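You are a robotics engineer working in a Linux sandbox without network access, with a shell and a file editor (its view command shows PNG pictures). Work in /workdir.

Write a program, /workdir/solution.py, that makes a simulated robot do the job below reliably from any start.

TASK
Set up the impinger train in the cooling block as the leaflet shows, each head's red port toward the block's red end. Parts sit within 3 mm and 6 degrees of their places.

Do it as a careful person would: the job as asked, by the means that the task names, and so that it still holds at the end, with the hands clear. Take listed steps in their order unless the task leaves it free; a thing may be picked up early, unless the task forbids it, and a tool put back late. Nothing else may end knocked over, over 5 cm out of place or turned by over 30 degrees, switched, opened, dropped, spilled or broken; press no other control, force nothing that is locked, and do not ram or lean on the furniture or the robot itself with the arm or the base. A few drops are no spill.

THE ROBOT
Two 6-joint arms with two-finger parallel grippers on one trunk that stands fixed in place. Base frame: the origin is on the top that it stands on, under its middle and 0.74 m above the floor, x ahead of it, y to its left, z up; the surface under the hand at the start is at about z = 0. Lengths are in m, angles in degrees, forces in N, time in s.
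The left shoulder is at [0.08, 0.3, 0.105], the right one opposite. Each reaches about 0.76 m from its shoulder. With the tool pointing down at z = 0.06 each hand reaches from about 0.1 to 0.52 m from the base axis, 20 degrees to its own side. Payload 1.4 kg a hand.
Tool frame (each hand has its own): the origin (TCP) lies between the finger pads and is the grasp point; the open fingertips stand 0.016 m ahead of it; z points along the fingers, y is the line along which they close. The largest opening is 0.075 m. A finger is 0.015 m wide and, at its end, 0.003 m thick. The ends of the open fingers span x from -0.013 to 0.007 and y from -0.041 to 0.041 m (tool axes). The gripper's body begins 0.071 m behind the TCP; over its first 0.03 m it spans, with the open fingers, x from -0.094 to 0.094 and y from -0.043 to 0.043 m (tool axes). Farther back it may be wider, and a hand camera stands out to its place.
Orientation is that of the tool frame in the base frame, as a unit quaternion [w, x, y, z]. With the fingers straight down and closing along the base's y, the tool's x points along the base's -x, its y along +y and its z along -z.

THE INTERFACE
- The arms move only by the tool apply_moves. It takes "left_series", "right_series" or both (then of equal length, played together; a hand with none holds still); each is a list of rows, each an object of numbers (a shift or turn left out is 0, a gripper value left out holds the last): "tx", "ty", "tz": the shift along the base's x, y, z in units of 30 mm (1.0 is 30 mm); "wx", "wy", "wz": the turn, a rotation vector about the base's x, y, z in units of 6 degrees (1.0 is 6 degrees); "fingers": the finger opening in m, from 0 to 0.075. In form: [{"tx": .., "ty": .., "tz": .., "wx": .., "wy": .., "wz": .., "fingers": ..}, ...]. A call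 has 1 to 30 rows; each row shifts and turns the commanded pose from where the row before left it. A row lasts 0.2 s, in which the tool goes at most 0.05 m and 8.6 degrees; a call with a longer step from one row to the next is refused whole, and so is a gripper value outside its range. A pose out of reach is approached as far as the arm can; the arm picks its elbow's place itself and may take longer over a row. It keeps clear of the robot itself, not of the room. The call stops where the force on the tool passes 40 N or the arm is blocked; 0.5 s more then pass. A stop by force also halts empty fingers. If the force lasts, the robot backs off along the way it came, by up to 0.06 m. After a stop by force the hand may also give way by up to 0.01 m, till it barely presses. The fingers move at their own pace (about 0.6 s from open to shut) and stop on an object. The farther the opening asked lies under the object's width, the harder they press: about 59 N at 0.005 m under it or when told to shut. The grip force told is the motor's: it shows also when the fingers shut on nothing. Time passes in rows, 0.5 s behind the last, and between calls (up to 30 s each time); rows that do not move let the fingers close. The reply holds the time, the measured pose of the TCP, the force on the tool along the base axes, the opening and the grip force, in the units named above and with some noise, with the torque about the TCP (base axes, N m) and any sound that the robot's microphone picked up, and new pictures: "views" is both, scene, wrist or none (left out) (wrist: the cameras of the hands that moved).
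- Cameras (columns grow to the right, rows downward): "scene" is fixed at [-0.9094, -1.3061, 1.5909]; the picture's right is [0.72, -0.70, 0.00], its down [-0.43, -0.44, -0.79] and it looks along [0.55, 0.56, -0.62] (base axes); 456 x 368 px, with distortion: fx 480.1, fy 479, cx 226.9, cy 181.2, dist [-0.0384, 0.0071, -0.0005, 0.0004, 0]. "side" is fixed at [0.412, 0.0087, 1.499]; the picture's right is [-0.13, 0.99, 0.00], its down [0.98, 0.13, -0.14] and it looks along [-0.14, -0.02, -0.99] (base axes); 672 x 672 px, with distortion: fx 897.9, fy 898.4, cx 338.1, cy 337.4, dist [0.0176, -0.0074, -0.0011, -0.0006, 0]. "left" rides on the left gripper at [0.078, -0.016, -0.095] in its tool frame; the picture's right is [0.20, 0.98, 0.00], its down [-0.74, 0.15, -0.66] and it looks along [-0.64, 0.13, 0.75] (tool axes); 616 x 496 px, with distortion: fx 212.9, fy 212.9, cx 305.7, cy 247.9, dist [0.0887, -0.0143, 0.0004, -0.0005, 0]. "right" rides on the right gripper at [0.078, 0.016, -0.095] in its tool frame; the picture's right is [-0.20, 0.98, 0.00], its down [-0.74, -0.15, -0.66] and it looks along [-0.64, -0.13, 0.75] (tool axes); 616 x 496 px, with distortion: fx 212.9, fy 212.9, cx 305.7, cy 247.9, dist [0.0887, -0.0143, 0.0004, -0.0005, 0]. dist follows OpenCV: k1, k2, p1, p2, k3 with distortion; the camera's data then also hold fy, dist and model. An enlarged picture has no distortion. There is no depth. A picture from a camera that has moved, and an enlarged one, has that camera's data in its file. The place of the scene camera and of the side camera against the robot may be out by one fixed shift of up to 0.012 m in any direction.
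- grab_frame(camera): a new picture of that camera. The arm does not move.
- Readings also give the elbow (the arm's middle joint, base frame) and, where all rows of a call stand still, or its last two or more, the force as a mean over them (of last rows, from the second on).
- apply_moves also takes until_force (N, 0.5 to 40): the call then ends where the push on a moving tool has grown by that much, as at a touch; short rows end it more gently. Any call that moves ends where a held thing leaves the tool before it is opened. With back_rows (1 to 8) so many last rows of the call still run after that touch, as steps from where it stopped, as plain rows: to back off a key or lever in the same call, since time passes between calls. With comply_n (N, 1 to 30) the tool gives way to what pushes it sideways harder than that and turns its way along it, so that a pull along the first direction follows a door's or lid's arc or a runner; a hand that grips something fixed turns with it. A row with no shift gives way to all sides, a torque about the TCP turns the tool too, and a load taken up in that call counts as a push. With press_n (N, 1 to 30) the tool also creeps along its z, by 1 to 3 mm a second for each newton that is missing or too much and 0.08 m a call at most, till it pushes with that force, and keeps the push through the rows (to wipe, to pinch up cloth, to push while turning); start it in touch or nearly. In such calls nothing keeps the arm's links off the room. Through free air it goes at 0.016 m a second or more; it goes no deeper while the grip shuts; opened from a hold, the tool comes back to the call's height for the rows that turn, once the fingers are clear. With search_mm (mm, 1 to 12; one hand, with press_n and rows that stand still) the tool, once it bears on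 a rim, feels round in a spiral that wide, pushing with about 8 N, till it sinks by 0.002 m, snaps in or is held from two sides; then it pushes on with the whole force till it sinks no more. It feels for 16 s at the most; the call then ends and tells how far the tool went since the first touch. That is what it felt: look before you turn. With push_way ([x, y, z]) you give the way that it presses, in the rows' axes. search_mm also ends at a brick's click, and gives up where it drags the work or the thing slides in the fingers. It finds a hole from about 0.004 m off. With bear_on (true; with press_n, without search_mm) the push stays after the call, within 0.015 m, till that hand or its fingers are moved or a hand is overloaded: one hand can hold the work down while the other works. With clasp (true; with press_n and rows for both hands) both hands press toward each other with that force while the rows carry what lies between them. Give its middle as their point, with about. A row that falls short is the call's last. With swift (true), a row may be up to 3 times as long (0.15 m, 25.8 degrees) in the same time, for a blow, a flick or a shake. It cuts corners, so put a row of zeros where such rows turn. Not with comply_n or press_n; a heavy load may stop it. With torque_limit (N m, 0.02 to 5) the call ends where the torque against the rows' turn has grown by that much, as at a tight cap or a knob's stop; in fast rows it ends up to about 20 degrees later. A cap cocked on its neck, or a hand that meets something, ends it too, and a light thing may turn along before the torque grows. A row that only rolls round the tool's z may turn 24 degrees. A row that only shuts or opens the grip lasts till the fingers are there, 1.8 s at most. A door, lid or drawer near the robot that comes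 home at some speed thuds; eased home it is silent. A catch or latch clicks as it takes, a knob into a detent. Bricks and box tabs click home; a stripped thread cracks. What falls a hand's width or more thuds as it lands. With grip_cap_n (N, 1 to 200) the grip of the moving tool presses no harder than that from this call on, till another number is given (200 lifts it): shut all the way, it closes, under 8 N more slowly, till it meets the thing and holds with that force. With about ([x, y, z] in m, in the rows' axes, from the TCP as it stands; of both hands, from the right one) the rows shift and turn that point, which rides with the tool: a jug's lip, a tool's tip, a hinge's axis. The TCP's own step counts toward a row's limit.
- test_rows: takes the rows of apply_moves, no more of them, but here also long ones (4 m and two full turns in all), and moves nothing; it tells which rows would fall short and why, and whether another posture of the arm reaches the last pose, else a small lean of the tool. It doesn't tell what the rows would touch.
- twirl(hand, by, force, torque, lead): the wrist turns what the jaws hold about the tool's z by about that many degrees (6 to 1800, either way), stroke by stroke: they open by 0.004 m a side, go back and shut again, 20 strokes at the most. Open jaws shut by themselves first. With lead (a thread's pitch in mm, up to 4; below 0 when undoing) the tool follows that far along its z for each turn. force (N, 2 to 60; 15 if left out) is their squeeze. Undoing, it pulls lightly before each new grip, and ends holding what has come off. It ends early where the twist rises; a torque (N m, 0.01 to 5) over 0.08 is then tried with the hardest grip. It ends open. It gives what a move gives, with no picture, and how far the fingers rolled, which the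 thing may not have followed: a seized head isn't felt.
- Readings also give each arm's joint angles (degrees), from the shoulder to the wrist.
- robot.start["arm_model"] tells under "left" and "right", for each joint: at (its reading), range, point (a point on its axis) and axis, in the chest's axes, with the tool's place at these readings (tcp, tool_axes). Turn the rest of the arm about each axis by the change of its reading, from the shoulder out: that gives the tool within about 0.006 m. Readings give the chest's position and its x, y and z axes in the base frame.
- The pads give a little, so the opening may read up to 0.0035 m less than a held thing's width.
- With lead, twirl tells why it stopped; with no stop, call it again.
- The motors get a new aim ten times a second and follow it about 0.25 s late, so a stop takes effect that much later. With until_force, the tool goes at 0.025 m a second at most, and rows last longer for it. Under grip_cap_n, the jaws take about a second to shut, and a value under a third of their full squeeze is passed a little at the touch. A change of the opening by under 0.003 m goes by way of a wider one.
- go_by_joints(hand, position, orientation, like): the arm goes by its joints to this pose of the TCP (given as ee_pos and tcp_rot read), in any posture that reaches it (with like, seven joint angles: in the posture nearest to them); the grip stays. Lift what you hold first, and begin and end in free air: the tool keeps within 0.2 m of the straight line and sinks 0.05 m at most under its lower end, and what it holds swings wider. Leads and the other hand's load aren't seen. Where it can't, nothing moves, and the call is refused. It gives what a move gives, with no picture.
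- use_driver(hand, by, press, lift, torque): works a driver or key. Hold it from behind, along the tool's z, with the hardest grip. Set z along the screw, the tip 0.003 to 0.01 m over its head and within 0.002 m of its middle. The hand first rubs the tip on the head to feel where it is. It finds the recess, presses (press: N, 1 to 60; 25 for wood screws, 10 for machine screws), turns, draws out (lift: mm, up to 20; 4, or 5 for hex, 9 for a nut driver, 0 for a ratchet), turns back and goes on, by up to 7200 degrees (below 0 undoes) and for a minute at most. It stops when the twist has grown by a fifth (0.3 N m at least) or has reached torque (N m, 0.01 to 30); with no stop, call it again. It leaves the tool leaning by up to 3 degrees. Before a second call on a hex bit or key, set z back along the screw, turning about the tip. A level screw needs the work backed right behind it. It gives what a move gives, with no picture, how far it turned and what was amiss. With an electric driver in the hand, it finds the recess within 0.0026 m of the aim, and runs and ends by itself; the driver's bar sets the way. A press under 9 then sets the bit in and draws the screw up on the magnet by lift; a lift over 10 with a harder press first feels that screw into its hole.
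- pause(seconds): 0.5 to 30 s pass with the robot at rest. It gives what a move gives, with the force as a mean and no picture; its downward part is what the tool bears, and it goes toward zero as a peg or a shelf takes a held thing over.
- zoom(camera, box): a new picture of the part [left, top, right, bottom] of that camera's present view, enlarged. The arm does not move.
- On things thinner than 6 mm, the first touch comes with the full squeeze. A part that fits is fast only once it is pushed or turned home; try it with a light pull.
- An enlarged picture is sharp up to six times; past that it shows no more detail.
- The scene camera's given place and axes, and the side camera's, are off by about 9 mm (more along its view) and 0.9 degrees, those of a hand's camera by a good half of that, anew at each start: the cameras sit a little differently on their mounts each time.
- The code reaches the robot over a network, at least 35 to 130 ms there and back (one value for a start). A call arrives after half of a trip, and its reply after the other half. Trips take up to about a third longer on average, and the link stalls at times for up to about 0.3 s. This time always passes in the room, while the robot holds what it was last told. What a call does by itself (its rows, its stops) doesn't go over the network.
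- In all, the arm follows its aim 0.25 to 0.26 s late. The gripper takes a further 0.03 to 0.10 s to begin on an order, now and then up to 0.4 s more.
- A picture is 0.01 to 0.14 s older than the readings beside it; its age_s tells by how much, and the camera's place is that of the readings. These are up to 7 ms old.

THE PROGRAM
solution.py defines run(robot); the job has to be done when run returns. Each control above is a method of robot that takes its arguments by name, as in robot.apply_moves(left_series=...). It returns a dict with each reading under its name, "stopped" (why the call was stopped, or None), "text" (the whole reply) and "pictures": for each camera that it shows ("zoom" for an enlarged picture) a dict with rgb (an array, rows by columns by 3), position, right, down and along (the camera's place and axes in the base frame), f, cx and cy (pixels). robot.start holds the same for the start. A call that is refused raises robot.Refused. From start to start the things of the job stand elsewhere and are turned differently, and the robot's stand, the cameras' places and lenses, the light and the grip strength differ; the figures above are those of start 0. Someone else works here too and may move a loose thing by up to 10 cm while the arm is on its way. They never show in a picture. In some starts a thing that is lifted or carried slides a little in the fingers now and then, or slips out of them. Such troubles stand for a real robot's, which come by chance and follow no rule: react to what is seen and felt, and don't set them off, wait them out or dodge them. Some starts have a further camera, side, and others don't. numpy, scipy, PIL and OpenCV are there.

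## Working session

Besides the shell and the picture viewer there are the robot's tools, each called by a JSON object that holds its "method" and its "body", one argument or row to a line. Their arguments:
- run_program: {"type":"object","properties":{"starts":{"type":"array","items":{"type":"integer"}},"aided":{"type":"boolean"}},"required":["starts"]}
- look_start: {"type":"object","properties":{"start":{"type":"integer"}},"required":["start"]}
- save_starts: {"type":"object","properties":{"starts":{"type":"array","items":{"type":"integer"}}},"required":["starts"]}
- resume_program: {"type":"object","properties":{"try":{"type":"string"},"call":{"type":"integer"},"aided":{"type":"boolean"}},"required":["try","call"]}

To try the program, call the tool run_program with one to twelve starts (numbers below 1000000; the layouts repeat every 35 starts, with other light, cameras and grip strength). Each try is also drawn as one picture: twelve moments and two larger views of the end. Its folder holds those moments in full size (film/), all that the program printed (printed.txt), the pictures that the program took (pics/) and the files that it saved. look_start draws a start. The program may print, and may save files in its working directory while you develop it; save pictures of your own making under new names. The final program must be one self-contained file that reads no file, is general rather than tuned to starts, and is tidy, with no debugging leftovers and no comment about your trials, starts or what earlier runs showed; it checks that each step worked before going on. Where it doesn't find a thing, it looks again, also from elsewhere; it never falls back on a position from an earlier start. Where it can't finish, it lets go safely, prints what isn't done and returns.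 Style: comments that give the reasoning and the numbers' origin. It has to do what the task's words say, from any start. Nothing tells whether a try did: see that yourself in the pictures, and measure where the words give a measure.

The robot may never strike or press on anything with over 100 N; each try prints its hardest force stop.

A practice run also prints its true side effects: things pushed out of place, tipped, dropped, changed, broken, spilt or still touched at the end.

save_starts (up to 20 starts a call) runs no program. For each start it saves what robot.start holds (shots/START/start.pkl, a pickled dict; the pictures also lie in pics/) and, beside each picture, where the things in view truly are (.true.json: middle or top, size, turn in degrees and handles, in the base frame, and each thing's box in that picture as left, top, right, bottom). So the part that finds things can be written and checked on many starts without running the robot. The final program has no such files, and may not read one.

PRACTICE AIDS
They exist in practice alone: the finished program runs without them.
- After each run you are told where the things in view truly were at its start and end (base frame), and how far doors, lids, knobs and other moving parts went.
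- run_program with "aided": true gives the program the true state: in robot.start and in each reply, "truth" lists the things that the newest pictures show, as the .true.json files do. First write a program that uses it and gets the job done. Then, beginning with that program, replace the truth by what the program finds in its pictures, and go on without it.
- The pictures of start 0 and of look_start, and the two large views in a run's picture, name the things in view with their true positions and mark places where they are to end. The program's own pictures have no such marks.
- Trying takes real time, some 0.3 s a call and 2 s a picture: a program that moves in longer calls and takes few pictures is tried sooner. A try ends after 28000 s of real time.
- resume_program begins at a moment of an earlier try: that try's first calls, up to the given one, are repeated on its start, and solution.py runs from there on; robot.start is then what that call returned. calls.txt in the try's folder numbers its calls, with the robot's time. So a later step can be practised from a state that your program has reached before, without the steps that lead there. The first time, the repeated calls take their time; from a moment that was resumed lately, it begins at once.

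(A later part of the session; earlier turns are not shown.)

```bash
cd /workdir; cat src/30_* src/35_*
```

```text
# ---------------------------------------------------------------------------
# The kit. Sizes (mm) are measured from enlarged pictures of its parts.
# ---------------------------------------------------------------------------

WELLS = (105, 35, -35, -105)  # along the block, from its red end
WELL_FLOOR, BOTTLE_TALL = 6, 105
HEAD_SEAT = 21  # from a head's top face to the underside of its flange
PORT, PORT_DEEP = 10.5, 12  # a port's distance from the head's axis, and its depth
LEG = 35 - PORT  # a bridge reaches from one head's port to the next one's


def block_shape():
    """Origin under its middle, x toward the red end."""
    shape = Shape(3).box([0, 0, 20], [300, 60, 40], ANY).box([0, 0, 3], [344, 24, 6])
    for x in WELLS:
        shape.ring([x, 0, 40], 17.8, ANY)
    shape.dabs([[140, 0, 40]], RED).dabs([[-140, 0, 40]], BLUE)
    return shape.stripe([140, 0, 40], [0, 26, 0], [-6, 0, 0], RED).stripe([-140, 0, 40], [0, 26, 0], [-6, 0, 0], BLUE)


def stand_shape():
    shape = Shape(4).box([0, 0, 3], [240, 72, 6], SLATE).box([0, 0, 94], [240, 46, 4], SLATE)
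    for x in (-118, 118):
        shape.box([x, 0, 49], [4, 46, 86], SLATE)
    for x in (-87, -29, 29, 87):
        shape.ring([x, 0, 96], 13, SLATE, inside=False)
    return shape.dabs([[x, y, 96] for y in (0, -16, 16) for x in (58, -58, 0, 110, -110)], SLATE)


def rack_shape():
    """The dark bar with holes for the small fittings."""
    shape = Shape(4).box([0, 0, 10], [330, 44, 20], DARK)
    return shape.dabs([[x, y, 20] for y in (-12, 12) for x in (75, -75, 0, 155, -155)], DARK)


def leaflet_shape():
    """An A3 board that leans back by 28 degrees on its prop. Origin in the middle of its foot."""
    lean = axis_rot(1, 28 * DEG)
    shape = Shape(6).box(lean @ [2, 0, 148.5] + [0, 0, 3], [4, 420, 297], WHITE, lean)
    shape.box([125, 0, 45], [136, 340, 90]).box([40, 0, 18], [36, 340, 36])
    return shape.dabs([lean @ [0, y, z] for z in (30, 150, 280) for y in (100, -100, 195, -195)], WHITE)


def bottle_shape(colour):
    """Origin in the middle of its bottom."""
    shape = Shape(2).turned(0, 42, 15.8, 16, ANY, "low").turned(42, 94, 16.1, 16.1, ANY)
    shape.turned(94, BOTTLE_TALL, 16, 16, ANY, "high").ring(EZ * (BOTTLE_TALL - 0.25), 12.9, ANY)
    shape.ring(EZ * 42, 16.1, colour, None, inside=False).ring(EZ * 94, 16.1, colour, None)
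    return shape.dabs([EZ * z for z in (68, 56, 80, 48, 87)], colour, skin=16.2)


def head_shape():
    """Origin in the middle of its top face, x toward the red port."""
    shape = Shape().box([0, 0, -8.5], [42, 21, 17], PALE).turned(-HEAD_SEAT, -17, 18, 18, PALE, "low high")
    shape.turned(-28.3, -HEAD_SEAT, 12.6, 12.6, PALE).turned(-32, -28.3, 10.5, 12.6, PALE, "low")
    shape.turned(-98.5, -32, 2.9, 2.9, PALE).turned(-107, -98.5, 1.1, 2.9, PALE, "low")
    shape.dabs([EZ * z for z in (-70, -24, -95, -45, -82, -57)], WHITE).dabs([EY * 8, -EY * 8], WHITE, EZ)
    for x, colour in ((PORT, PINK), (-PORT, SKY)):
        shape.ring([x, 0, 0], 9.5, colour).ring([x, 0, 0], 5.85, colour, inside=False)
        shape.dabs([[x + 7.7 * np.cos(a), 7.7 * np.sin(a), 0] for a in np.arange(6) * np.pi / 3], colour, EZ)
        for side in (1, -1):
            shape.stripe([x, side * 10.5, -12.6], [-side * 8, 0, 0], [0, 0, 0.5], colour)
    return shape


def bridge_shape():
    """Origin between the ends of its legs."""
    shape = Shape(1).box([0, 0, 40], [24, 13, 13], GREEN, rounded=1)
    bend = np.linspace(0, np.pi / 2, 5)
    for side in (1, -1):
        run = [[side * LEG, 0, 1.5]] + [[side * (LEG - 11 + 11 * np.cos(a)), 0, 29 + 11 * np.sin(a)] for a in bend]
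        shape.cone([side * LEG, 0, 0], run[0], 3, 4, ANY).ring([side * LEG, 0, 0], 3, ANY, -EZ, 0.67)
        for a, b in zip(run, run[1:]):
            shape.cone(a, b, 4, 4, ANY)
    return shape.dabs([[x, 0, 40] for x in (0, -8, 8)], GREEN)


def spigot(colour):
    return Shape(1).turned(0, 1.6, 2.8, 4, colour, "low").turned(1.6, PORT_DEEP, 4, 4, colour)


def nozzle_shape():
    shape = spigot(PINK).turned(PORT_DEEP, 29, 7.5, 7.5, PINK, "low").turned(29, 42.5, 7.5, 11, PINK, "high")
    return shape.dabs([EZ * z for z in (24, 33, 15, 7)], RED)


def nipple_shape():
    shape = spigot(SKY).turned(PORT_DEEP, 25, 8, 8, SKY, "low high")
    shape.turned(25, 37, 3.9, 3.9, SKY).turned(37, 42, 3.9, 2.85, SKY, "high")
    return shape.dabs([EZ * z for z in (19, 27, 13, 7, 35)], BLUE)


def turns(step, upto=360):
    return axis_rot(2, np.arange(0, upto, step) * DEG)


def attitudes(step, tilts=(0,), rolls=(0,), upto=360):
    """Rotations: rolled about the own axis, tipped over by a tilt, and turned on the bench in steps (degrees)."""
    return np.concatenate([turns(step, upto) @ axis_rot(0, tilt * DEG) @ axis_rot(2, roll * DEG)
                           for tilt in tilts for roll in rolls])


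def finger_back(z):
    """A finger is a wedge: its front is straight at x = 6.5 mm, and this is its back."""
    return np.interp(z, [-52, -46, -36, -20, 0, 16], [-94, -70, -53, -37, -19, -5.5])


FINGER_FACE = np.array([[x, 0, z] for z in np.arange(17.5, -50, -2) for x in np.arange(8, finger_back(z) - 3, -2)]) * MM


def grips(centre, closing, width, leans, depths, cost=0.0):
    """Grips that close along one line of a part: (tool pose in the part's frame, width, cost) each.

    The tool leans round that line; at lean 0 it points down the part. A depth
    is how far (mm) ahead of the TCP, toward the fingertips, the line lies.
    """
    closing = unit(closing)
    ahead = -EZ if abs(closing[2]) < 0.5 else EY
    upright = np.c_[np.cross(closing, ahead), closing, ahead]
    return [(pose(upright @ axis_rot(1, -lean * DEG), np.multiply(centre, MM)) @ pose(position=-EZ * depth * MM),
             width * MM, cost + (depth / 10) ** 2) for lean in leans for depth in depths]


class Kind:
    """One sort of thing: its shape, the turns that leave it the same, how it may rest and how it may be held."""

    def __init__(self, name, shape, alike, rests, holds=(), steady=(), fine=6, crisp=0.65, twins=(), patch_widths=(1, 1)):
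        self.name, self.shape, self.alike = name, shape.done(), pose(alike)
        self.rests, self.steady = self.on_bench(rests), self.on_bench(steady)
        holds = [hold for hold in holds if self.pads_bear(*hold[:2])]
        self.grips, self.widths, self.grip_costs = (np.array([hold[k] for hold in holds]) for k in range(3))
        if holds:  # a camera that looks along a held part cannot tell how it leans
            self.grip_costs += 1.5 * ramp(norm(unit(self.grips[:, :3] @ [0.078, 0, -0.095, 1] - self.shape.middle)[:, :2]), 0.45, 0.15)
        self.fine = fine * MM  # the step in which pictures are searched for it
        self.crisp = crisp  # the share of its edges that a picture usually shows
        self.colour, self.patch_widths = int(self.shape.paint[0, 7]), patch_widths
        self.twins = [pose(), *twins]  # poses that are easily taken for each other

    def pads_bear(self, tool, width):
        """Whether nothing wider than the place of the grip comes between the fingers, or within 1.5 mm of that."""
        aside = EY * (width / 2 + 0.6 * MM)
        return self.shape.distance(apply(tool, np.r_[FINGER_FACE + aside, FINGER_FACE - aside])).min() > 0

    def on_bench(self, groups):
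        rotations = np.concatenate([np.zeros((0, 3, 3)), *groups])
        return pose(rotations, -(rotations @ self.shape.corners.T)[:, 2].min(1)[:, None] * EZ)


class Step:
    """One step of the leaflet. The train is the block followed by the parts that are set up so far."""

    def __init__(self, kind, mouths, sunk, enters, clears):
        self.kind = kind
        self.mouths = [(k, np.multiply(place, MM)) for k, place in mouths]  # which member of the train, and where on it
        self.sunk = sunk * MM  # how far the seated part's origin is under the mouth
        self.enters, self.clears = enters * MM, clears * MM  # heights over the seat where the close fit begins, and where it is out

    def hosts(self, train):
        return [train[k] for k, _ in self.mouths]

    def openings(self, train):
        return np.array([apply(train[k].pose, place) for k, place in self.mouths])

    def seat(self, train):
        """The part's pose when seated: upright like the block, and along it or along its two mouths."""
        mouths, axes = self.openings(train), train[0].pose[:3, :3]
        along = (mouths[0] - mouths[-1]) @ axes + 1e-9 * EX
        return pose(axes @ axis_rot(2, np.arctan2(along[1], along[0])), mouths.mean(0) - axes[:, 2] * self.sunk)


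def end_for_end(middle):
    return pose(axis_rot(0, np.pi), EZ * 2 * middle * MM)


ROUND, TWOFOLD, ONE_WAY = turns(15), turns(180), turns(360)
LEANS, ALL_ROUND = range(-90, 91, 15), range(-180, 180, 15)

BLOCK = Kind("cooling block", block_shape(), ONE_WAY, [turns(3)], fine=5, twins=pose(TWOFOLD[1:]))
STAND = Kind("head stand", stand_shape(), TWOFOLD, [turns(3, 180)])
RACK = Kind("fittings rack", rack_shape(), TWOFOLD, [turns(2.5, 180)])
LEAFLET = Kind("leaflet", leaflet_shape(), ONE_WAY, [axis_rot(2, np.arange(-45, 46, 3) * DEG)], fine=10)
BLUE_BOTTLE, YELLOW_BOTTLE, ORANGE_BOTTLE = BOTTLES = [
    Kind(name + " bottle", bottle_shape(colour), ROUND, [attitudes(360), attitudes(8, [90])],
         grips([0, 0, 90], EY, 32, LEANS, [2, 7]), [attitudes(360)], fine=2, crisp=0.75, twins=[end_for_end(67.5)])
    for name, colour in (("blue", BLUE), ("yellow", YELLOW), ("orange", ORANGE))]
# A head lies on its flange, alone or with its tip or its top edge down, or it leans on something.
HEAD = Kind("head", head_shape(), ONE_WAY,
            [attitudes(8, [77, 90, 104, 117, 132], [-30, 0, 30, 90]), attitudes(15, [180], upto=180)],
            [hold for side in (1, -1) for hold in grips([0, 0, -8.5], EX * side, 42, ALL_ROUND, [4, 9])
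             + grips([0, 0, -6], EY * side, 21, LEANS, [9], 0.3) + grips([0, 0, -19], EY * side, 36, ALL_ROUND, [8], 0.8)]
            + [hold for turn in ROUND for z, depth in ((-43, 9), (-54, 10), (-66, 10), (-79, 11), (-92, 12))
               for hold in grips([0, 0, z], turn[0], 6, [*range(-150, -29, 15), *range(30, 151, 15)], [depth], -z / 60 - 0.3)],
            [attitudes(30, [90], [0, 180])], fine=2.5, crisp=0.83, twins=pose(turns(30)[1:]), patch_widths=(10 * MM, 45 * MM))
BRIDGE = Kind("bridge", bridge_shape(), TWOFOLD, [attitudes(8, [0, 180], upto=180), attitudes(8, [20, 86])],
              grips([0, 0, 40], EY, 13, LEANS, [4, 9]) + grips([0, 0, 24], EX, 2 * LEG + 8, LEANS, [12, 14.5], 1)
              + [hold for side in (1, -1) for hold in grips([0, 0, 40], EZ * side, 13, range(-30, 31, 15), [11.5], 1)],
              [attitudes(30, upto=180), attitudes(30, [86])], fine=1.8, crisp=0.62)
NOZZLE = Kind("nozzle", nozzle_shape(), ROUND, [attitudes(360, [0, 180]), attitudes(10, [83])],
              grips([0, 0, 19], EY, 15, ALL_ROUND, [8, 11, 13]) + grips([0, 0, 42], EY, 22, ALL_ROUND, [6, 10], 0.8),
              [attitudes(360), attitudes(30, [83])], fine=1.5, crisp=0.7)
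NIPPLE = Kind("nipple", nipple_shape(), ROUND, [attitudes(360), attitudes(10, [90])],
              grips([0, 0, 18.5], EY, 16, ALL_ROUND, [7, 10, 13]) + grips([0, 0, 33], EY, 7.8, LEANS, [9, 12], 0.2),
              [attitudes(360), attitudes(30, [90])], fine=1.5,
              twins=[end_for_end(18.5)])
# The leaflet's steps in their order: bottles from the red end, heads, bridges, inlet and outlet.
STEPS = ([Step(kind, [(0, [x, 0, 40])], 40 - WELL_FLOOR, 34, 34) for kind, x in zip([BLUE_BOTTLE, *BOTTLES], WELLS)]
         + [Step(HEAD, [(k, [0, 0, BOTTLE_TALL])], -HEAD_SEAT, 11, 86) for k in (1, 2, 3, 4)]
         + [Step(BRIDGE, [(k, [-PORT, 0, 0]), (k + 1, [PORT, 0, 0])], *[PORT_DEEP] * 3) for k in (5, 6, 7)]
         + [Step(NOZZLE, [(5, [PORT, 0, 0])], *[PORT_DEEP] * 3), Step(NIPPLE, [(8, [-PORT, 0, 0])], *[PORT_DEEP] * 3)])
PARTS = [step.kind for step in STEPS]


# ---------------------------------------------------------------------------
# The robot's own bulk, as balls (x, y, z, radius). Sizes (mm) are measured from pictures of it.
# ---------------------------------------------------------------------------

WIDE_OPEN = 75 * MM


def beads(a, b, radius, count):
    return np.c_[np.linspace(a, b, count), np.full(count, radius)] * MM


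def finger_balls():
    """The finger on the tool's +y side when shut, with its carrier."""
    rows = []
    for z in (14.5, 12, 9, 5.5, 1.5, -3, -8.5, -15, -24, -36, -52, -72):
        half = np.interp(z, [-55, -45, -13, 0, 16], [25, 21.7, 8, 5.5, 2.8]) / 2
        rows.append(beads([6.5 - half, half, z], [finger_back(z) + half, half, z], half * 1.08, 5))
    return np.concatenate(rows)


def finger_outline():
    """What a hand's camera sees of its open fingers."""
    shape = Shape(1).box([0, 0, 0], [0.01] * 3)
    corners = np.array([[-50.7, 2.15, -36], [-18.7, 0, 0], [-5.05, 0, 16], [6, 0, 16],
                        [6, 2.8, 16], [6.3, 5.45, 0], [6.6, 7.95, -13], [6.6, 21.7, -45]]) * MM + EY * WIDE_OPEN / 2
    for side in (1, -1):
        run = corners * [1, side, 1]
        for a, b, out in zip(run, run[1:], [-EY * side] * 3 + [EZ] + [EY * side] * 3):
            shape.line(a, b, EX, EX, out, DARK)
    return shape.dabs([[0, 0, 0]], DARK)


FINGER = finger_balls()
FINGERS = Kind("fingers", finger_outline(), ONE_WAY, [])
PALM = np.concatenate([beads([-83, y, -75], [-4, y, -75], 15, 5) for y in (-34, -11, 11, 34)]
                      + [beads([-82, 0, -97], [-82, 0, -97], 17, 1), beads([-44, 0, -105], [-44, 0, -166], 33, 3),
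                         beads([-5, 0, -120], [62, 0, -117], 14, 4)])
CAMERA_CASE = beads([89, -18, -107], [89, 18, -107], 19, 2)  # of the left hand, of the right hand
LINKS = [beads([0, 0, -80], [12, 0, 0], 50, 3),
         np.r_[beads([0, 0, 45], [0, 0, 215], 42, 5), beads([0, 0, 264], [0, 0, 264], 55, 1)],
         np.r_[beads([40, 0, 45], [40, 0, 45], 55, 1), beads([90, 0, 60], [245, 0, 60], 42, 5)],
         beads([35, 0, -30], [40, 0, -74], 42, 2)]
MAST = Kind("mast", Shape().turned(0, 50, 48, 48, None).turned(50, 100, 40, 34, None)
            .cone([0, 0, 70], [-330, 0, 620], 22, 22).cone([-330, 0, 620], [-330, 0, 900], 25, 25)
            .cone([-330, 0, 900], [-170, 0, 930], 30, 45).dabs([[0, 0, 0]], DARK), ONE_WAY, [])
FOOT_PLATE = Kind("foot plate", Shape().box([0, 0, 2.5], [76, 200, 5]).dabs([[0, 0, 0]], DARK), ONE_WAY, [])


def jaw_balls(opening):
    """Both fingers at one opening or at many."""
    one = FINGER + np.asarray(opening)[..., None, None] * [0, 0.5, 0, 0]
    return np.concatenate([one, one * [1, -1, 1, 1]], -2)


def placed(frames, balls):
    """Balls carried into one frame or many."""
    centres = balls[..., :3] @ np.swapaxes(frames[..., :3, :3], -1, -2) + frames[..., None, :3, 3]
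    return np.concatenate([centres, np.broadcast_to(balls[..., 3:], centres.shape[:-1] + (1,))], -1)
```

```bash
cd /workdir; cat src/40_* src/45_*
```

```text
# ---------------------------------------------------------------------------
# Pictures, and fitting shapes to their edges
# ---------------------------------------------------------------------------

def colour_table():
    """How well each colour of a balanced picture (64 levels a channel) suits each named colour."""
    levels = (np.arange(64, dtype=np.float32) + 0.5) / 64
    cube = np.stack(np.meshgrid(levels, levels, levels, indexing="ij"), -1).reshape(-1, 1, 3)
    hue, vivid, bright = cv2.cvtColor(cube, cv2.COLOR_RGB2HSV)[:, 0].T

    def tint(middle, sure, never, pale, full):
        off = np.abs((hue - middle + 180) % 360 - 180)
        return ramp(off, never, sure) * ramp(vivid, pale, full) * ramp(vivid * bright, 0.04, 0.09)

    # The bench is at hue 33 and saturation 0.5, so yellow and orange have to be more vivid than that.
    table = np.ones((12, len(hue)), np.float32)
    table[RED] = tint(358, 10, 19, 0.2, 0.36)
    table[BLUE] = tint(222, 18, 35, 0.24, 0.42)
    table[GREEN] = tint(130, 25, 50, 0.14, 0.3)
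    table[YELLOW] = tint(49, 6, 11, 0.5, 0.68)
    table[ORANGE] = tint(21, 6, 11, 0.6, 0.75)
    table[PINK], table[SKY] = tint(355, 12, 20, 0.12, 0.22), tint(222, 18, 35, 0.16, 0.28)  # red and blue under a glare
    table[WHITE] = ramp(vivid, 0.32, 0.18) * ramp(bright, 0.26, 0.42)
    table[PALE] = ramp(vivid, 0.46, 0.32) * ramp(bright, 0.16, 0.26)  # white in the shade, lit by the bench
    table[DARK] = ramp(vivid * bright, 0.13, 0.07) * ramp(bright, 0.68, 0.5)
    table[SLATE] = ramp(np.abs(hue - 212), 60, 30) * ramp(vivid, 0.03, 0.09) * ramp(vivid, 0.55, 0.42)
    return table


COLOUR_TABLE = colour_table()


def colour_index(rgb):
    level = (rgb.astype(np.uint8) >> 2).astype(np.int32)
    return level[..., 0] << 12 | level[..., 1] << 6 | level[..., 2]


def screened(points, balls):
    """Which points lie behind any of the balls; both are given in a camera's frame."""
    if not len(points):
        return np.zeros(0, bool)
    balls = balls[balls[:, 2] > 1.2 * balls[:, 3]]
    rays, far = unit(points), norm(balls[:, :3])
    seen_within = np.arcsin(np.minimum((balls[:, 3] + 0.8 * MM) / far, 1))
    middle = rays.mean(0)
    near = angle_between(balls[:, :3], middle) < angle_between(rays, middle).max() + seen_within
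    behind = norm(points)[:, None] > (far - balls[:, 3])[near]
    return (behind & (rays @ unit(balls[near, :3]).T > np.cos(seen_within[near]))).any(1)


class View:
    """A picture without distortion, its camera's pose, and the parts of the robot that may be in its way."""

    def __init__(self, rgb, f, centre, place, robot=np.zeros((0, 4))):
        self.levels = [rgb]
        self.f, self.centre, self.pose = f, np.array(centre, float), place
        self.screens = placed(inverse(place), robot)
        self.size = np.array(rgb.shape[1::-1])

    @property
    def eye(self):
        return self.pose[:3, 3]

    def level(self, k):
        """The picture halved k times."""
        while len(self.levels) <= k:
            self.levels.append(cv2.pyrDown(self.levels[-1]))
        return self.levels[k]

    def project(self, points):
        local = (points - self.eye) @ self.pose[:3, :3]
        return local[..., :2] / np.maximum(local[..., 2:], 1e-6) * self.f + self.centre

    def rays(self, pixels):
        flat = (np.asarray(pixels, float) - self.centre) / self.f
        return unit(np.concatenate([flat, np.ones_like(flat[..., :1])], -1) @ self.pose[:3, :3].T)

    def scale(self, point):
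        """Pixels to the metre at that point."""
        return self.f / max((point - self.eye) @ self.pose[:3, 2], 0.02)

    def holds(self, pixels, border=2):
        return ((pixels > border) & (pixels < self.size - 1 - border)).all(-1)

    def blocked(self, points, bodies=()):
        """Which points the robot (kept in the camera's frame) or the bodies hide."""
        return screened(apply(inverse(self.pose), points), self.screens) | hidden(self.eye, points, bodies, -0.3 * MM)


class Edges:
    """Edges of a picture that may belong to the visible edge points of a body: up to three for each point."""

    def __init__(self, body, view, others, reach):
        self.body, self.view = body, view
        self.scale = view.scale(body.middle)
        reach = max(reach * self.scale, 3.0)
        self.pixel = 2 ** int(np.clip(np.ceil(np.log2(reach / 12)), 0, 3))
        eye = apply(inverse(body.pose), view.eye)
        every = max(1, int(2.5 * self.pixel / (body.shape.spacing * self.scale)))
        place, tangent, out, colour, keep = body.shape.contour(eye, every)
        keep[keep] = ~body.shape.hides(eye, place[keep], -0.3 * MM - body.shape.rounded)
        self.possible = keep.sum()
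        points = apply(body.pose, place)
        keep &= view.holds(view.project(points), 3 * self.pixel)
        keep[keep] = ~view.blocked(points[keep], [other for other in others if other is not body])
        self.points, self.colour, self.count = place[keep], colour[keep], int(keep.sum())
        if not self.count:
            return
        self.pixels = view.project(points[keep])
        along = unit(view.project(apply(body.pose, self.points + 1e-4 * tangent[keep])) - self.pixels)
        outward = view.project(apply(body.pose, self.points + 1e-4 * out[keep])) - self.pixels
        self.normal = along[:, ::-1] * [1, -1]
        self.normal *= np.where(np.sum(self.normal * outward, 1) < 0, -1, 1)[:, None]
        self.search(along, int(np.ceil(reach / self.pixel)) + 3)

    def search(self, along, half):
        image = self.view.level(int(np.log2(self.pixel)))
        line = self.pixels[:, None] / self.pixel + self.normal[:, None] * np.arange(-half, half + 1)[:, None]
        profile = np.mean([cv2.remap(image, (line + along[:, None] * side).astype(np.float32), None,
                                     cv2.INTER_LINEAR, borderMode=cv2.BORDER_REPLICATE)
                           for side in (-1.2, 0, 1.2)], axis=0, dtype=np.float32)
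        change = profile[:, 2:] - profile[:, :-2]
        grey = change.mean(-1)
        # A change of hue counts double: shadows and highlights change the brightness alone.
        slope = np.sqrt(grey ** 2 + 4 * np.mean((change - grey[..., None]) ** 2, -1))
        before, peak, after = slope[:, :-2], slope[:, 1:-1], slope[:, 2:]
        suits = COLOUR_TABLE[self.colour[:, None], colour_index(profile)]
        inner, outer = np.maximum(suits[:, :-4], suits[:, 1:-3]), suits[:, 4:]
        strength = peak ** 2 / (peak ** 2 + 10 ** 2) * (peak >= before) * (peak > after) * (0.08 + 0.92 * inner)
        strength *= np.where(self.colour[:, None] >= RED, 1 - 0.6 * outer, 1)
        exact = np.arange(2 - half, half - 1) + 0.5 * (before - after) / np.minimum(before - 2 * peak + after, -1e-6)
        best = np.argsort(-strength, axis=1)[:, :3]
        self.strength = np.take_along_axis(strength, best, 1)
        self.offset = np.clip(np.take_along_axis(exact, best, 1), -half, half) * self.pixel

    def misses(self):
        """How far (pixels) each candidate lies outside its edge point, at the poses as they are now."""
        moved = self.view.project(apply(self.body.pose, self.points)) - self.pixels
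        return self.offset - np.sum(moved * self.normal, 1)[:, None]

    def pulls(self, blur):
        """Each point's miss and weight, with candidates weighed by their nearness; and the width used."""
        width = max(blur * self.scale, 0.7 * self.pixel)
        misses = self.misses()
        weight = self.strength * np.exp(-0.5 * (misses / width) ** 2)
        total = weight.sum(1) + 1e-9
        return (weight * misses).sum(1) / total, total / (total + 0.15), width

    def agreement(self, blur=0.4 * MM):
        """For each point, from 0 to 1, how clearly the picture has an edge there."""
        width = max(blur * self.scale, 0.9 * self.pixel)
        return (self.strength * np.exp(-0.5 * (self.misses() / width) ** 2)).max(1)

    def slopes(self):
        """The points, and how their pixels move along the normals as they shift."""
        points = apply(self.body.pose, self.points)
        local = (points - self.view.eye) @ self.view.pose[:3, :3]
        inward = -np.sum(self.normal * local[:, :2], 1) / local[:, 2]
        return points, np.c_[self.normal, inward] * (self.view.f / local[:, 2:]) @ self.view.pose[:3, :3].T


def doubt(shift, turn):
    """Information matrix of a pose that is known to so many mm and degrees (one number or three for each)."""
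    return np.diag(1 / np.r_[np.ones(3) * shift * MM, np.ones(3) * turn * DEG] ** 2)


def fit(bodies, views, free, others=(), reach=4 * MM):
    """Move the free bodies and views till the bodies' edges lie on the pictures' edges.

    free maps each of them to the information that ties it to its present pose.
    Returns the last Edges and, for each free one, its covariance.
    """
    slot = {node: slice(6 * k, 6 * k + 6) for k, node in enumerate(free)}
    anchor = {node: node.pose for node in free}
    scene = list(bodies) + [other for other in others if other not in bodies]
    reaches = [reach / 2.2 ** k for k in range(8) if reach / 2.2 ** k > 1.2 * MM] + [0.9 * MM]
    for reach in reaches:
        found = [Edges(body, view, scene, reach) for body in bodies for view in views]
        found = [edges for edges in found if edges.count > 5]
        for blur in reach * np.array([0.5, 0.4, 0.3, 0.22, 0.16]):
            matrix, pull = np.zeros((6 * len(free),) * 2), np.zeros(6 * len(free))
            for node, information in free.items():
                matrix[slot[node], slot[node]] = information
                pull[slot[node]] = information @ gap(node.pose, anchor[node])
            for edges in found:
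                miss, weight, width = edges.pulls(blur)
                points, slope = edges.slopes()
                rows = np.zeros((edges.count, len(pull)))
                for node, sign in ((edges.body, 1), (edges.view, -1)):
                    if node in slot:
                        rows[:, slot[node]] = sign * np.c_[slope, np.cross(points - node.pose[:3, 3], slope)]
                # Neighbouring points err alike, so each counts as if it were twice as unsure as the width.
                weighed = rows.T * (weight / (2 * width) ** 2)
                matrix += weighed @ rows
                pull += weighed @ miss
            step = np.linalg.solve(matrix, pull)
            for node in free:
                node.pose = nudged(node.pose, step[slot[node]])
    spread = np.linalg.inv(matrix)
    return found, {node: spread[slot[node], slot[node]] for node in free}


def support(found, body):
    """The share of the body's visible edge points that have an edge, and how much of it the best view shows."""
    own = [edges for edges in found if edges.body is body]
    if not own:
        return 0.0, 0.0
    return (float(np.concatenate([edges.agreement() for edges in own]).mean()),
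            max(edges.count / edges.possible for edges in own))


# ---------------------------------------------------------------------------
# Searching a picture for a thing
# ---------------------------------------------------------------------------

def white_balance(rgb):
    """Channel gains that make the room's grey things grey and give the bench its usual brightness."""
    pixels = cv2.pyrDown(rgb).reshape(-1, 3).astype(float)
    pixels = pixels[(pixels.max(1) < 245) & (pixels.min(1) > 25)]
    gains = np.ones(3)
    for limit in (0.3, 0.22, 0.15):
        even = pixels * gains
        grey = pixels[np.ptp(even, axis=1) < limit * even.max(1)]
        if len(grey) > 50:
            gains = grey.mean() / grey.mean(0)
    even = pixels * gains
    bench = even[even[:, 0] > 1.4 * even[:, 2], 0]
    return gains * (np.clip(160 / np.median(bench), 0.8, 1.8) if len(bench) > 50 else 1)


def grid(size, step=1):
    return np.stack(np.meshgrid(np.arange(0, size[0], step), np.arange(0, size[1], step)), -1)


def at_height(view, rays, z):
    return view.eye + rays * ((z - view.eye[2]) / np.minimum(rays[..., 2], -0.05))[..., None]


class Clues:
    """A picture shrunk to two pixels a search step: its colours, its edges' directions, and what known things cover."""
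    HEIGHTS = np.array([3, 11, 18, 28, 38, 55, 75, 94, 103, 130]) * MM

    def __init__(self, view, spot, step, known):
        shrink = min(1.0, 2 / (step * view.scale(spot)))
        image = cv2.resize(view.level(0), None, fx=shrink, fy=shrink, interpolation=cv2.INTER_AREA)
        self.view = View(image, view.f * shrink, (view.centre + 0.5) * shrink - 0.5, view.pose)
        self.colours, self.whiteness, self.scale = colour_index(image), image.min(-1), self.view.scale(spot)
        shades = image.astype(np.float32)
        shades = 2 * shades - shades.mean(-1, keepdims=True)
        dx, dy = cv2.Sobel(shades, -1, 1, 0) / 8, cv2.Sobel(shades, -1, 0, 1) / 8
        xx, xy, yy = (dx * dx).mean(-1), (dx * dy).mean(-1), (dy * dy).mean(-1)
        # With doubled angles, an edge counts for a line along it and against one across it.
        self.grain = [cv2.GaussianBlur(part / (xx + yy + 4 ** 2), (0, 0), 0.8) for part in (yy - xx, -2 * xy)]
        # Below this height a pixel's line of sight is behind something known.
        rays = self.view.rays(grid(self.view.size, 2) + 0.5)
        cover = np.zeros(rays.shape[:2], np.float32)
        for z in self.HEIGHTS:
            still = cover >= cover.max() if z == self.HEIGHTS[0] else still
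            still[still] = view.blocked(at_height(view, rays[still], z), known)
            cover[still] = z
        self.cover = np.repeat(np.repeat(cover, 2, 0), 2, 1)[:image.shape[0], :image.shape[1]].copy()
        self.cover[[0, -1]] = self.cover[:, [0, -1]] = 1

    def suits(self, colour):
        return COLOUR_TABLE[colour][self.colours]

    def patches(self, colour, widest):
        """Like suits(); but much in the room is white, so white counts only where it is no wider than that."""
        if colour != WHITE or widest > 0.2:
            return self.suits(colour)
        width = int(widest * self.scale) // 2 * 2 + 3
        return self.suits(colour) * ramp(cv2.morphologyEx(self.whiteness, cv2.MORPH_TOPHAT, np.ones((width, width))), 6.0, 30)

    def lookup(self, local):
        """Flat pixel numbers of points given in the camera's frame."""
        zoom = np.float32(self.view.f) / np.maximum(local[..., 2], 1e-3)
        column, row = (np.clip(local[..., k] * zoom + np.float32(self.view.centre[k] + 0.5), 0,
                               self.view.size[k] - 1).astype(np.int32) for k in (0, 1))
        return row * int(self.view.size[0]) + column


def guesses(kind, view, spot, span, floors, known, count):
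    """The likeliest distinct poses of a thing that rests within a span of the spot, on one of the floors.

    Every pixel of its colour is tried as the place of each of its first two
    dabs, in every resting pose. The other dabs weed these out; edges rank the rest.
    """
    clues = Clues(view, spot, kind.fine, known)
    shape, turn = kind.shape, kind.rests[:, :3, :3]
    eyes = (view.eye - spot) @ turn + shape.middle
    to_camera = np.swapaxes(turn, 1, 2) @ view.pose[:3, :3]

    def laid(points):
        heights = np.einsum("rkj,rj->rk", points, turn[:, 2]) + kind.rests[:, 2, 3:]
        return (points @ to_camera).astype(np.float32), heights.astype(np.float32)

    dabs, colours, _ = shape.painted(eyes)
    all_round = np.flatnonzero(norm(shape.paint[:, 3:6]) == 0)
    dabs, dab_heights = laid(dabs)
    suits = {colour: cv2.dilate(clues.suits(colour), np.ones((3, 3))).ravel() for colour in set(colours[all_round])}
    points, tangents, _, _, facing = shape.contour(eyes, 3)
    chosen = np.argsort(-1.0 * facing - np.arange(facing.shape[1]) * 0.618 % 1, axis=1)[:, :72, None]
    (points, heights), (tangents, _) = (laid(np.take_along_axis(a, chosen, 1)) for a in (points, tangents))
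    cover, (straight, slanted) = clues.cover.ravel(), (part.ravel() for part in clues.grain)

    def ranked(rays, below, anchor, floor):
        ray, rest = np.nonzero(dab_heights[:, anchor] + floor + 3 * MM > below[:, None])
        far = (dab_heights[rest, anchor] + floor - view.eye[2]) / rays[ray, 2]
        origin = (rays @ view.pose[:3, :3])[ray].astype(np.float32) * far[:, None].astype(np.float32) - dabs[rest, anchor]
        score = np.zeros(len(rest), np.float32)
        for k in all_round[all_round != anchor]:
            pixel = clues.lookup(origin + dabs[rest, k])
            unseen = cover[pixel] > dab_heights[rest, k] + floor
            score -= np.where(unseen, 1.2 / len(all_round), 1 - suits[colours[k]][pixel])
            keep = score > -max(0.95, 0.25 * len(all_round))
            origin, rest, score = origin[keep], rest[keep], score[keep]
        for stage, share in ((slice(0, 12), 5), (slice(12, 32), 4), (slice(32, 72), 8)):
            local, along = origin[:, None] + points[rest, stage], tangents[rest, stage]
            pixel = clues.lookup(local)
            du, dv = (along[..., k] * local[..., 2] - along[..., 2] * local[..., k] for k in (0, 1))
            match = (straight[pixel] * (du * du - dv * dv) + slanted[pixel] * 2 * du * dv) / (du * du + dv * dv + 1e-9)
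            score += np.where(cover[pixel] > heights[rest, stage] + floor + 3 * MM, 0.15, match).sum(1)
            keep = np.argsort(-score)[:max(200, len(score) // share)]
            origin, rest, score = origin[keep], rest[keep], score[keep]
        return score, pose(turn[rest], apply(view.pose, origin))

    rays, below = clues.view.rays(grid(clues.view.size, 2)), clues.cover[::2, ::2]
    found = [(np.zeros(0), np.zeros((0, 4, 4)))]
    for floor, anchor in itertools.product(floors, (0, 1)):
        off = at_height(view, rays, floor + np.median(dab_heights[:, anchor])) - spot
        use = clues.patches(colours[anchor], kind.patch_widths[anchor])[::2, ::2] > 0.3
        use &= (norm(off[..., :2]) < span) & (rays[..., 2] < -0.1)
        use &= below < floor + dab_heights[:, anchor].max() + 3 * MM
        batches = 1 + use.sum() * len(turn) // 60000  # keeps the arrays small
        found += [ranked(rays[use][k::batches], below[use][k::batches], anchor, floor) for k in range(min(batches, 25))]
    scores, poses = (np.concatenate(column) for column in zip(*found))
    poses, best = poses[np.argsort(-scores)], []
    probes = np.c_[[shape.middle, shape.middle + EZ * shape.radius], [1, 1]].T
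    while len(poses) and len(best) < count:
        best.append(poses[0])
        moved = np.abs((poses - poses[0]) @ probes).max((1, 2))
        rolled = np.abs(poses[:, :3, 0] @ poses[0, :3, 0]) < (0.75 if len(kind.alike) < 3 else -1)
        poses = poses[(moved > 4 * kind.fine) | rolled]
    return [Body(kind, place) for place in best]


def colour_spots(kind, view, middle, half, known):
    """Places within a box of the bench that show the thing's colour, those that nothing known explains first."""
    clues = Clues(view, middle, 4 * MM, known)
    height = apply(kind.rests[0], kind.shape.paint[0, :3])[2]
    places = at_height(view, clues.view.rays(grid(clues.view.size)), max(height, 20 * MM))
    inside = (np.abs(places - middle)[..., :2] < half).all(-1) & (clues.cover < 0.1)
    explained = cv2.dilate(clues.cover, np.ones((9, 9))) > 0
    weight = (clues.patches(kind.colour, kind.patch_widths[1]) * inside * np.where(explained, 0.1, 1)).astype(np.float32)
    weight = cv2.GaussianBlur(weight, (0, 0), 0.15 * kind.shape.radius * clues.view.scale(middle))
    spots = []
    while weight.max() > 0.06 and len(spots) < 10:
        best = np.unravel_index(weight.argmax(), weight.shape)
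        spots.append((places[best], weight[best] > 0.11))
        weight[norm(places - places[best]) < max(0.9 * kind.shape.radius, 30 * MM)] = 0
    return spots


def colour_match(body, views, others):
    """How well the body's dabs show their colours. Its main colour counts most; the others tell its ends apart."""
    seen = {}
    for view in views:
        eye = apply(inverse(body.pose), view.eye)
        places, colours, keep = body.shape.painted(eye)
        faces = body.shape.paint[:, 3:6]
        keep &= (norm(faces) == 0) | ~body.shape.hides(eye, places + faces * MM, 0)
        places = apply(body.pose, places)
        keep &= view.holds(view.project(places), 4) & ~view.blocked(places, [b for b in others if b is not body])
        around = grid((3, 3)).reshape(-1, 2) - 1
        for (u, v), colour in zip(np.round(view.project(places[keep])).astype(int), colours[keep]):
            shades = view.level(0)[v + around[:, 1], u + around[:, 0]]
            seen.setdefault(colour, []).append(COLOUR_TABLE[colour, colour_index(shades)].max())
    main = np.mean(seen.pop(body.kind.colour, sum(seen.values(), [0.35])))
    return float(min(1, main / 0.7) * (0.78 + 0.22 * np.mean([np.mean(marks) for marks in seen.values()] or [0.7])))
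```

```bash
cd /workdir; cat src/50_* src/55_*
```

```text
# ---------------------------------------------------------------------------
# Cameras and arms
# ---------------------------------------------------------------------------

class Trouble(Exception):
    """A step did not work. The job goes on from what can be seen afterwards."""


def squared_up(rotation):
    u, _, v = np.linalg.svd(rotation)
    return u @ v


def told_pose(picture):
    return pose(squared_up(np.transpose([picture[axis] for axis in ("right", "down", "along")])), picture["position"])


class Camera:
    """A camera that is fixed in the room, or one that rides on an arm."""

    def __init__(self, robot, name, arms):
        self.robot, self.name, self.arms = robot, name, arms
        self.arm = next((arm for arm in arms if arm.side == name), None)
        first = robot.start["pictures"][name]
        self.lens = np.array([[first["f"], 0, first["cx"]], [0, first.get("fy", first["f"]), first["cy"]], [0, 0, 1]])
        self.distortion = np.array(first.get("dist", np.zeros(5)), float)
        self.blank, self.gains, self.place = first["rgb"], white_balance(first["rgb"]), told_pose(first)

    def outlook(self, q=None):
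        """What the camera would see (with its arm at q), without taking a picture."""
        postures = [q if arm is self.arm and q is not None else arm.q for arm in self.arms]
        place = self.place
        if self.arm:
            place = self.arm.chain.tool(postures[self.arms.index(self.arm)]) @ self.arm.mount
        robot = np.concatenate([arm.balls(q, arm.opening) for arm, q in zip(self.arms, postures)])
        # An enlarged picture has no distortion, which costs it up to a tenth of the field.
        return View(self.blank, self.lens[0, 0] * (1 + max(self.distortion[0], 0)), self.lens[:2, 2], place, robot)

    def look(self, points):
        """An enlarged picture that takes in these points, or None if they are out of sight."""
        outlook = self.outlook()
        local = apply(inverse(outlook.pose), points)
        flat = np.clip(local / np.maximum(local[:, 2:], 0.01), -1.5, 1.5) * [1, 1, 0] + EZ
        pixels = cv2.projectPoints(flat, np.zeros(3), np.zeros(3), self.lens, self.distortion)[0][:, 0]
        low, high = np.clip([pixels.min(0) - 2, pixels.max(0) + 3], 0, outlook.size)
        if (high - low).min() < 8:
            return None
        half = outlook.size / 2 * max(((high - low) / outlook.size).max(), 1 / 6)  # six times is as sharp as it gets
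        middle = np.clip((low + high) / 2, half, outlook.size - half)
        box = [int(round(edge)) for edge in np.r_[middle - half, middle + half]]
        picture = self.robot.zoom(camera=self.name, box=box)["pictures"]["zoom"]
        rgb = cv2.transform(picture["rgb"], np.diag(self.gains))
        view = View(rgb, picture["f"], (picture["cx"], picture["cy"]), self.place)
        view.screens, view.camera, view.told = outlook.screens, self, told_pose(picture)
        if self.arm:
            view.pose = self.arm.camera_pose(view.told)
        return view


class Arm:
    """An arm in true coordinates: its readings corrected by each joint's slip and by the shift of its foot."""

    def __init__(self, robot, side):
        self.robot, self.side, self.way = robot, side, 1 if side == "left" else -1
        self.told, self.chain = Chain(side, robot.start), Chain(side, robot.start)
        right, along = [0.2029 * self.way, 0.9792, 0], [-0.6430, 0.1333 * self.way, 0.7542]
        self.told_mount = pose(squared_up(np.c_[right, np.cross(along, right), along]), [0.0779, -0.0161 * self.way, -0.0949])
        self.palm = np.r_[PALM, CAMERA_CASE[:1] if side == "left" else CAMERA_CASE[1:]]
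        self.mount = self.told_mount
        self.load, self.grip, self.width = None, None, 0  # what it holds, the tool's pose on that, and how wide it is there
        self.correct(np.zeros(6), np.zeros(3))
        self.take_in(robot.start)

    def correct(self, slip, shift):
        self.slip, self.chain.foot = slip, self.told.foot + shift
        self.chain.low, self.chain.high = self.told.low + np.maximum(slip, 0), self.told.high + np.minimum(slip, 0)

    def realign(self, base):
        self.chain.base = base
        if self.load:
            self.load.pose = self.tool @ inverse(self.grip)

    def take_in(self, reply):
        w, x, y, z = reply[self.side + "_tcp_rot"]
        self.reading = pose(Rotation.from_quat([x, y, z, w]).as_matrix(), reply[self.side + "_ee_pos"])
        self.opening = reply[self.side + "_width"]

    @property
    def q(self):
        return self.told.solve(self.reading)[0] + self.slip

    @property
    def tool(self):
        return self.chain.tool(self.q)

    @property
    def parked(self):
        """High up and turned outward, where it hides little of the bench."""
        return np.array([70 * self.way, -10, 85, 78, 0, 0]) * DEG

    def camera_pose(self, told):
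        return self.chain.tool(self.told.solve(told @ inverse(self.told_mount))[0] + self.slip) @ self.mount

    def balls(self, q, opening):
        """The arm's bulk: its links from the foot out, its palm, its fingers."""
        links = self.chain.links(q)
        return np.concatenate([placed(links[..., k, :, :], balls) for k, balls in enumerate(LINKS)]
                              + [placed(links[..., 6, :, :], balls) for balls in (self.palm, jaw_balls(opening))], -2)

    def play(self, postures, opening=None, **options):
        """One row to each posture. Rows count from the present reading, so a miss is made up by the next call."""
        tools = [self.reading, *self.told.tool(np.asarray(postures) - self.slip)]
        steps = [gap(a, b) / np.repeat([30 * MM, 6 * DEG], 3) for a, b in zip(tools, tools[1:])]
        rows = [dict(zip(("tx", "ty", "tz", "wx", "wy", "wz"), step.tolist())) for step in steps]
        if opening is not None:
            rows[0]["fingers"] = float(np.clip(opening, 0, WIDE_OPEN))
        for first in range(0, len(rows), 30):
            reply = self.robot.apply_moves(**{self.side + "_series": rows[first:first + 30]}, **options)
            self.take_in(reply)
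            self.realign(self.chain.base)
            if reply["stopped"]:
                raise Trouble(f"the {self.side} arm was stopped: {reply['stopped']}")

    def set_jaws(self, opening, **options):
        self.play([self.q], opening, **options)

    def follow(self, route, opening=None):
        """Go through the postures of a route, slowly at its corners: the arm lags and would cut them."""
        postures = []
        for a, b in zip([self.q, *route], route):
            tools = self.chain.tool(np.linspace(a, b, 11))
            steps = np.array([gap(*pair) for pair in zip(tools, tools[1:])])
            rows = 10 * max(norm(steps[:, :3]).max() / (40 * MM), norm(steps[:, 3:]).max() / (7.5 * DEG))
            paces = np.r_[0.3, 0.65, np.ones(max(0, int(np.ceil(rows - 1.9)))), 0.65, 0.3]
            postures += [a + (b - a) * share for share in np.cumsum(paces) / paces.sum()]
        self.realign(pose())
        self.play(postures, opening)

    def slide(self, *targets, pace=8 * MM):
        """Go straight to a tool pose, or through several."""
        tools = []
        for start, target in zip([self.tool, *targets], targets):
            step = gap(start, target)
            rows = int(np.ceil(max(norm(step[:3]) / pace, norm(step[3:]) / (3 * DEG), 0.1)))
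            tools += [nudged(start, step * (k + 1) / rows) for k in range(rows)]
        postures, room = self.chain.solve(np.array(tools))
        if room[-1] < -1 * DEG:
            raise Trouble(f"the {self.side} arm does not reach there")
        self.play(postures)

    def wriggle(self, target, radius, pace):
        """Go to a tool pose in small level circles, a turn in six rows, so that a part finds its way off a chamfer."""
        step = gap(self.tool, target)
        rows = np.arange(1, norm(step[:3]) / pace + 5)
        sway = axis_rot(2, rows * np.pi / 3)[:, 0] * radius * np.minimum(np.minimum(rows, rows[-1] - rows) / 3, 1)[:, None]
        self.slide(*[shifted(nudged(self.tool, step * min(row / (rows[-1] - 3), 1)), by) for row, by in zip(rows, sway)])

    def settle(self, target, within, tries=4):
        """Slide to a tool pose and make up for what the joints' friction leaves undone."""
        for _ in range(tries):
            self.slide(target)
            miss = gap(self.tool, target)
            NOTE("    settle", miss / U6)
            if norm(miss[:3]) < within and norm(miss[3:]) < 1.5 * DEG:
                return
            if norm(miss[:3]) > 8 * MM:
                raise Trouble(f"something holds the {self.side} hand back")


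# ---------------------------------------------------------------------------
# Keeping clear
# ---------------------------------------------------------------------------

FAR = 25 * MM  # clearances are not told apart beyond this


class Bulk:
    """Balls as an obstacle."""

    def __init__(self, balls):
        self.balls = balls
        self.corners = np.r_[balls[:, :3] - balls[:, 3:], balls[:, :3] + balls[:, 3:]]

    def distance(self, points):
        return (cdist(points, self.balls[:, :3]) - self.balls[:, 3]).min(1)


def slab(low, high):
    """A box (corners in m) to keep out of."""
    shape = Shape().box(np.add(low, high) / (2 * MM), np.subtract(high, low) / MM).dabs([[0, 0, 0]], ANY)
    return Body(Kind("space", shape, ONE_WAY, []), pose())


def clearance(balls, obstacles):
    """How far each ball is from the nearest obstacle."""
    flat = balls.reshape(-1, 4)
    x, y, z, radius = np.ascontiguousarray(flat.T)
    room = np.full(len(flat), FAR)
    if len(flat):
        reach = radius + FAR
        low, high = np.array([x, y, z]) - reach, np.array([x, y, z]) + reach
        lowest, highest = low.min(1), high.max(1)
        for obstacle in obstacles:
            corners = obstacle.corners
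            a, b = corners.min(0), corners.max(0)
            if (highest > a).all() and (lowest < b).all():
                near = np.flatnonzero(((high > a[:, None]) & (low < b[:, None])).all(0))
                if len(near):
                    room[near] = np.minimum(room[near], obstacle.distance(flat[near, :3]) - radius[near])
    return room.reshape(balls.shape[:-1])


class Room:
    """What one arm has to keep clear of: the things, the bench, the other arm and itself."""
    FOOT, ARM = len(LINKS[0]), sum(map(len, LINKS))

    def __init__(self, arm, obstacles):
        self.arm, self.obstacles = arm, obstacles

    def for_arm(self, q, opening):
        """The arm's least clearance from the things and from the bench, for each posture."""
        balls = self.arm.balls(q, opening)
        hand, column = balls[:, self.ARM::2], balls[:, :self.FOOT + 5]
        own = norm(hand[:, :, None, :3] - column[:, None, :, :3]) - hand[:, :, None, 3] - column[:, None, :, 3]
        balls = balls[:, self.FOOT + 1:]
        balls[:, :-2 * len(FINGER), 3] += 4 * MM  # only the fingers are known to a millimetre
        return (np.minimum(clearance(balls, self.obstacles).min(1), own.min((1, 2))),
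                (balls[..., 2] - balls[..., 3]).min(1))

    def for_load(self, kind, poses):
        balls = placed(poses, kind.shape.balls)
        return np.minimum(clearance(balls, self.obstacles), balls[..., 2] - balls[..., 3]).min(-1)

    def for_others(self, q, opening):
        """The least clearance of the arm and its load from the obstacles alone."""
        balls = self.arm.balls(q, opening or self.arm.opening)
        if self.arm.load:
            balls = np.concatenate([balls, placed(self.arm.chain.tool(q) @ inverse(self.arm.grip), self.arm.load.shape.balls)], 1)
        return clearance(balls, self.obstacles).min(1)

    def on_way(self, q, opening):
        room = np.minimum(*self.for_arm(q, opening))
        if self.arm.load:
            room = np.minimum(room, self.for_load(self.arm.load.kind, self.arm.chain.tool(q) @ inverse(self.arm.grip)))
        return room

    def route(self, goal, opening, rng):
        """Postures that lead from the present one to the goal, or None.

        It is the shortest way through a scatter of postures whose links are
        checked only when they would be used. It keeps 15 mm from everything,
        except that it may open up gradually from a tight start or goal.
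        """
        chain, ends = self.arm.chain, np.array([self.arm.q, goal])
        lever = np.array([0.45, 0.45, 0.35, 0.25, 0.18, 0.14])  # m that the hand sweeps for a radian of each joint
        tight = self.on_way(ends, opening) - 1 * MM

        def free(q):
            needed = np.minimum(15 * MM, (tight + 0.15 * cdist(q * lever, ends * lever)).min(1))
            return (self.on_way(q, opening) > needed) & (chain.solve(chain.tool(q))[1] > -1 * DEG)

        def passable(a, b):
            return free(np.linspace(a, b, 3 + int(norm((b - a) * lever) / (12 * MM)))[1:-1]).all()

        if passable(*ends):
            return [goal]
        for spread in (0.05, 0.09, 0.14):
            between = ends[0] + np.clip(rng.uniform(-0.4, 1.4, (240, 1)), 0, 1) * (ends[1] - ends[0])
            between += rng.normal(size=(240, 6)) * rng.uniform(0.1, 1, (240, 1)) * spread / lever
            between[:, 1] -= rng.uniform(0, 6 * spread, 240)  # leaning the shoulder back lifts the hand
            between = np.clip(between, chain.low + 4 * DEG, chain.high - 4 * DEG)
            nodes = np.r_[ends, between[free(between)]]
            lengths, checked = cdist(nodes * lever, nodes * lever) + 0.04, set()
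            for _ in range(150):
                before = dijkstra(lengths, indices=1, return_predecessors=True)[1]
                if before[0] < 0:
                    break
                way = [0]
                while way[-1] != 1:
                    way.append(before[way[-1]])
                for a, b in zip(way, way[1:]):
                    if (a, b) not in checked and not passable(nodes[a], nodes[b]):
                        lengths[a, b] = lengths[b, a] = np.inf
                        break
                    checked.add((a, b))
                else:
                    return list(nodes[way[1:]])
        return None
```

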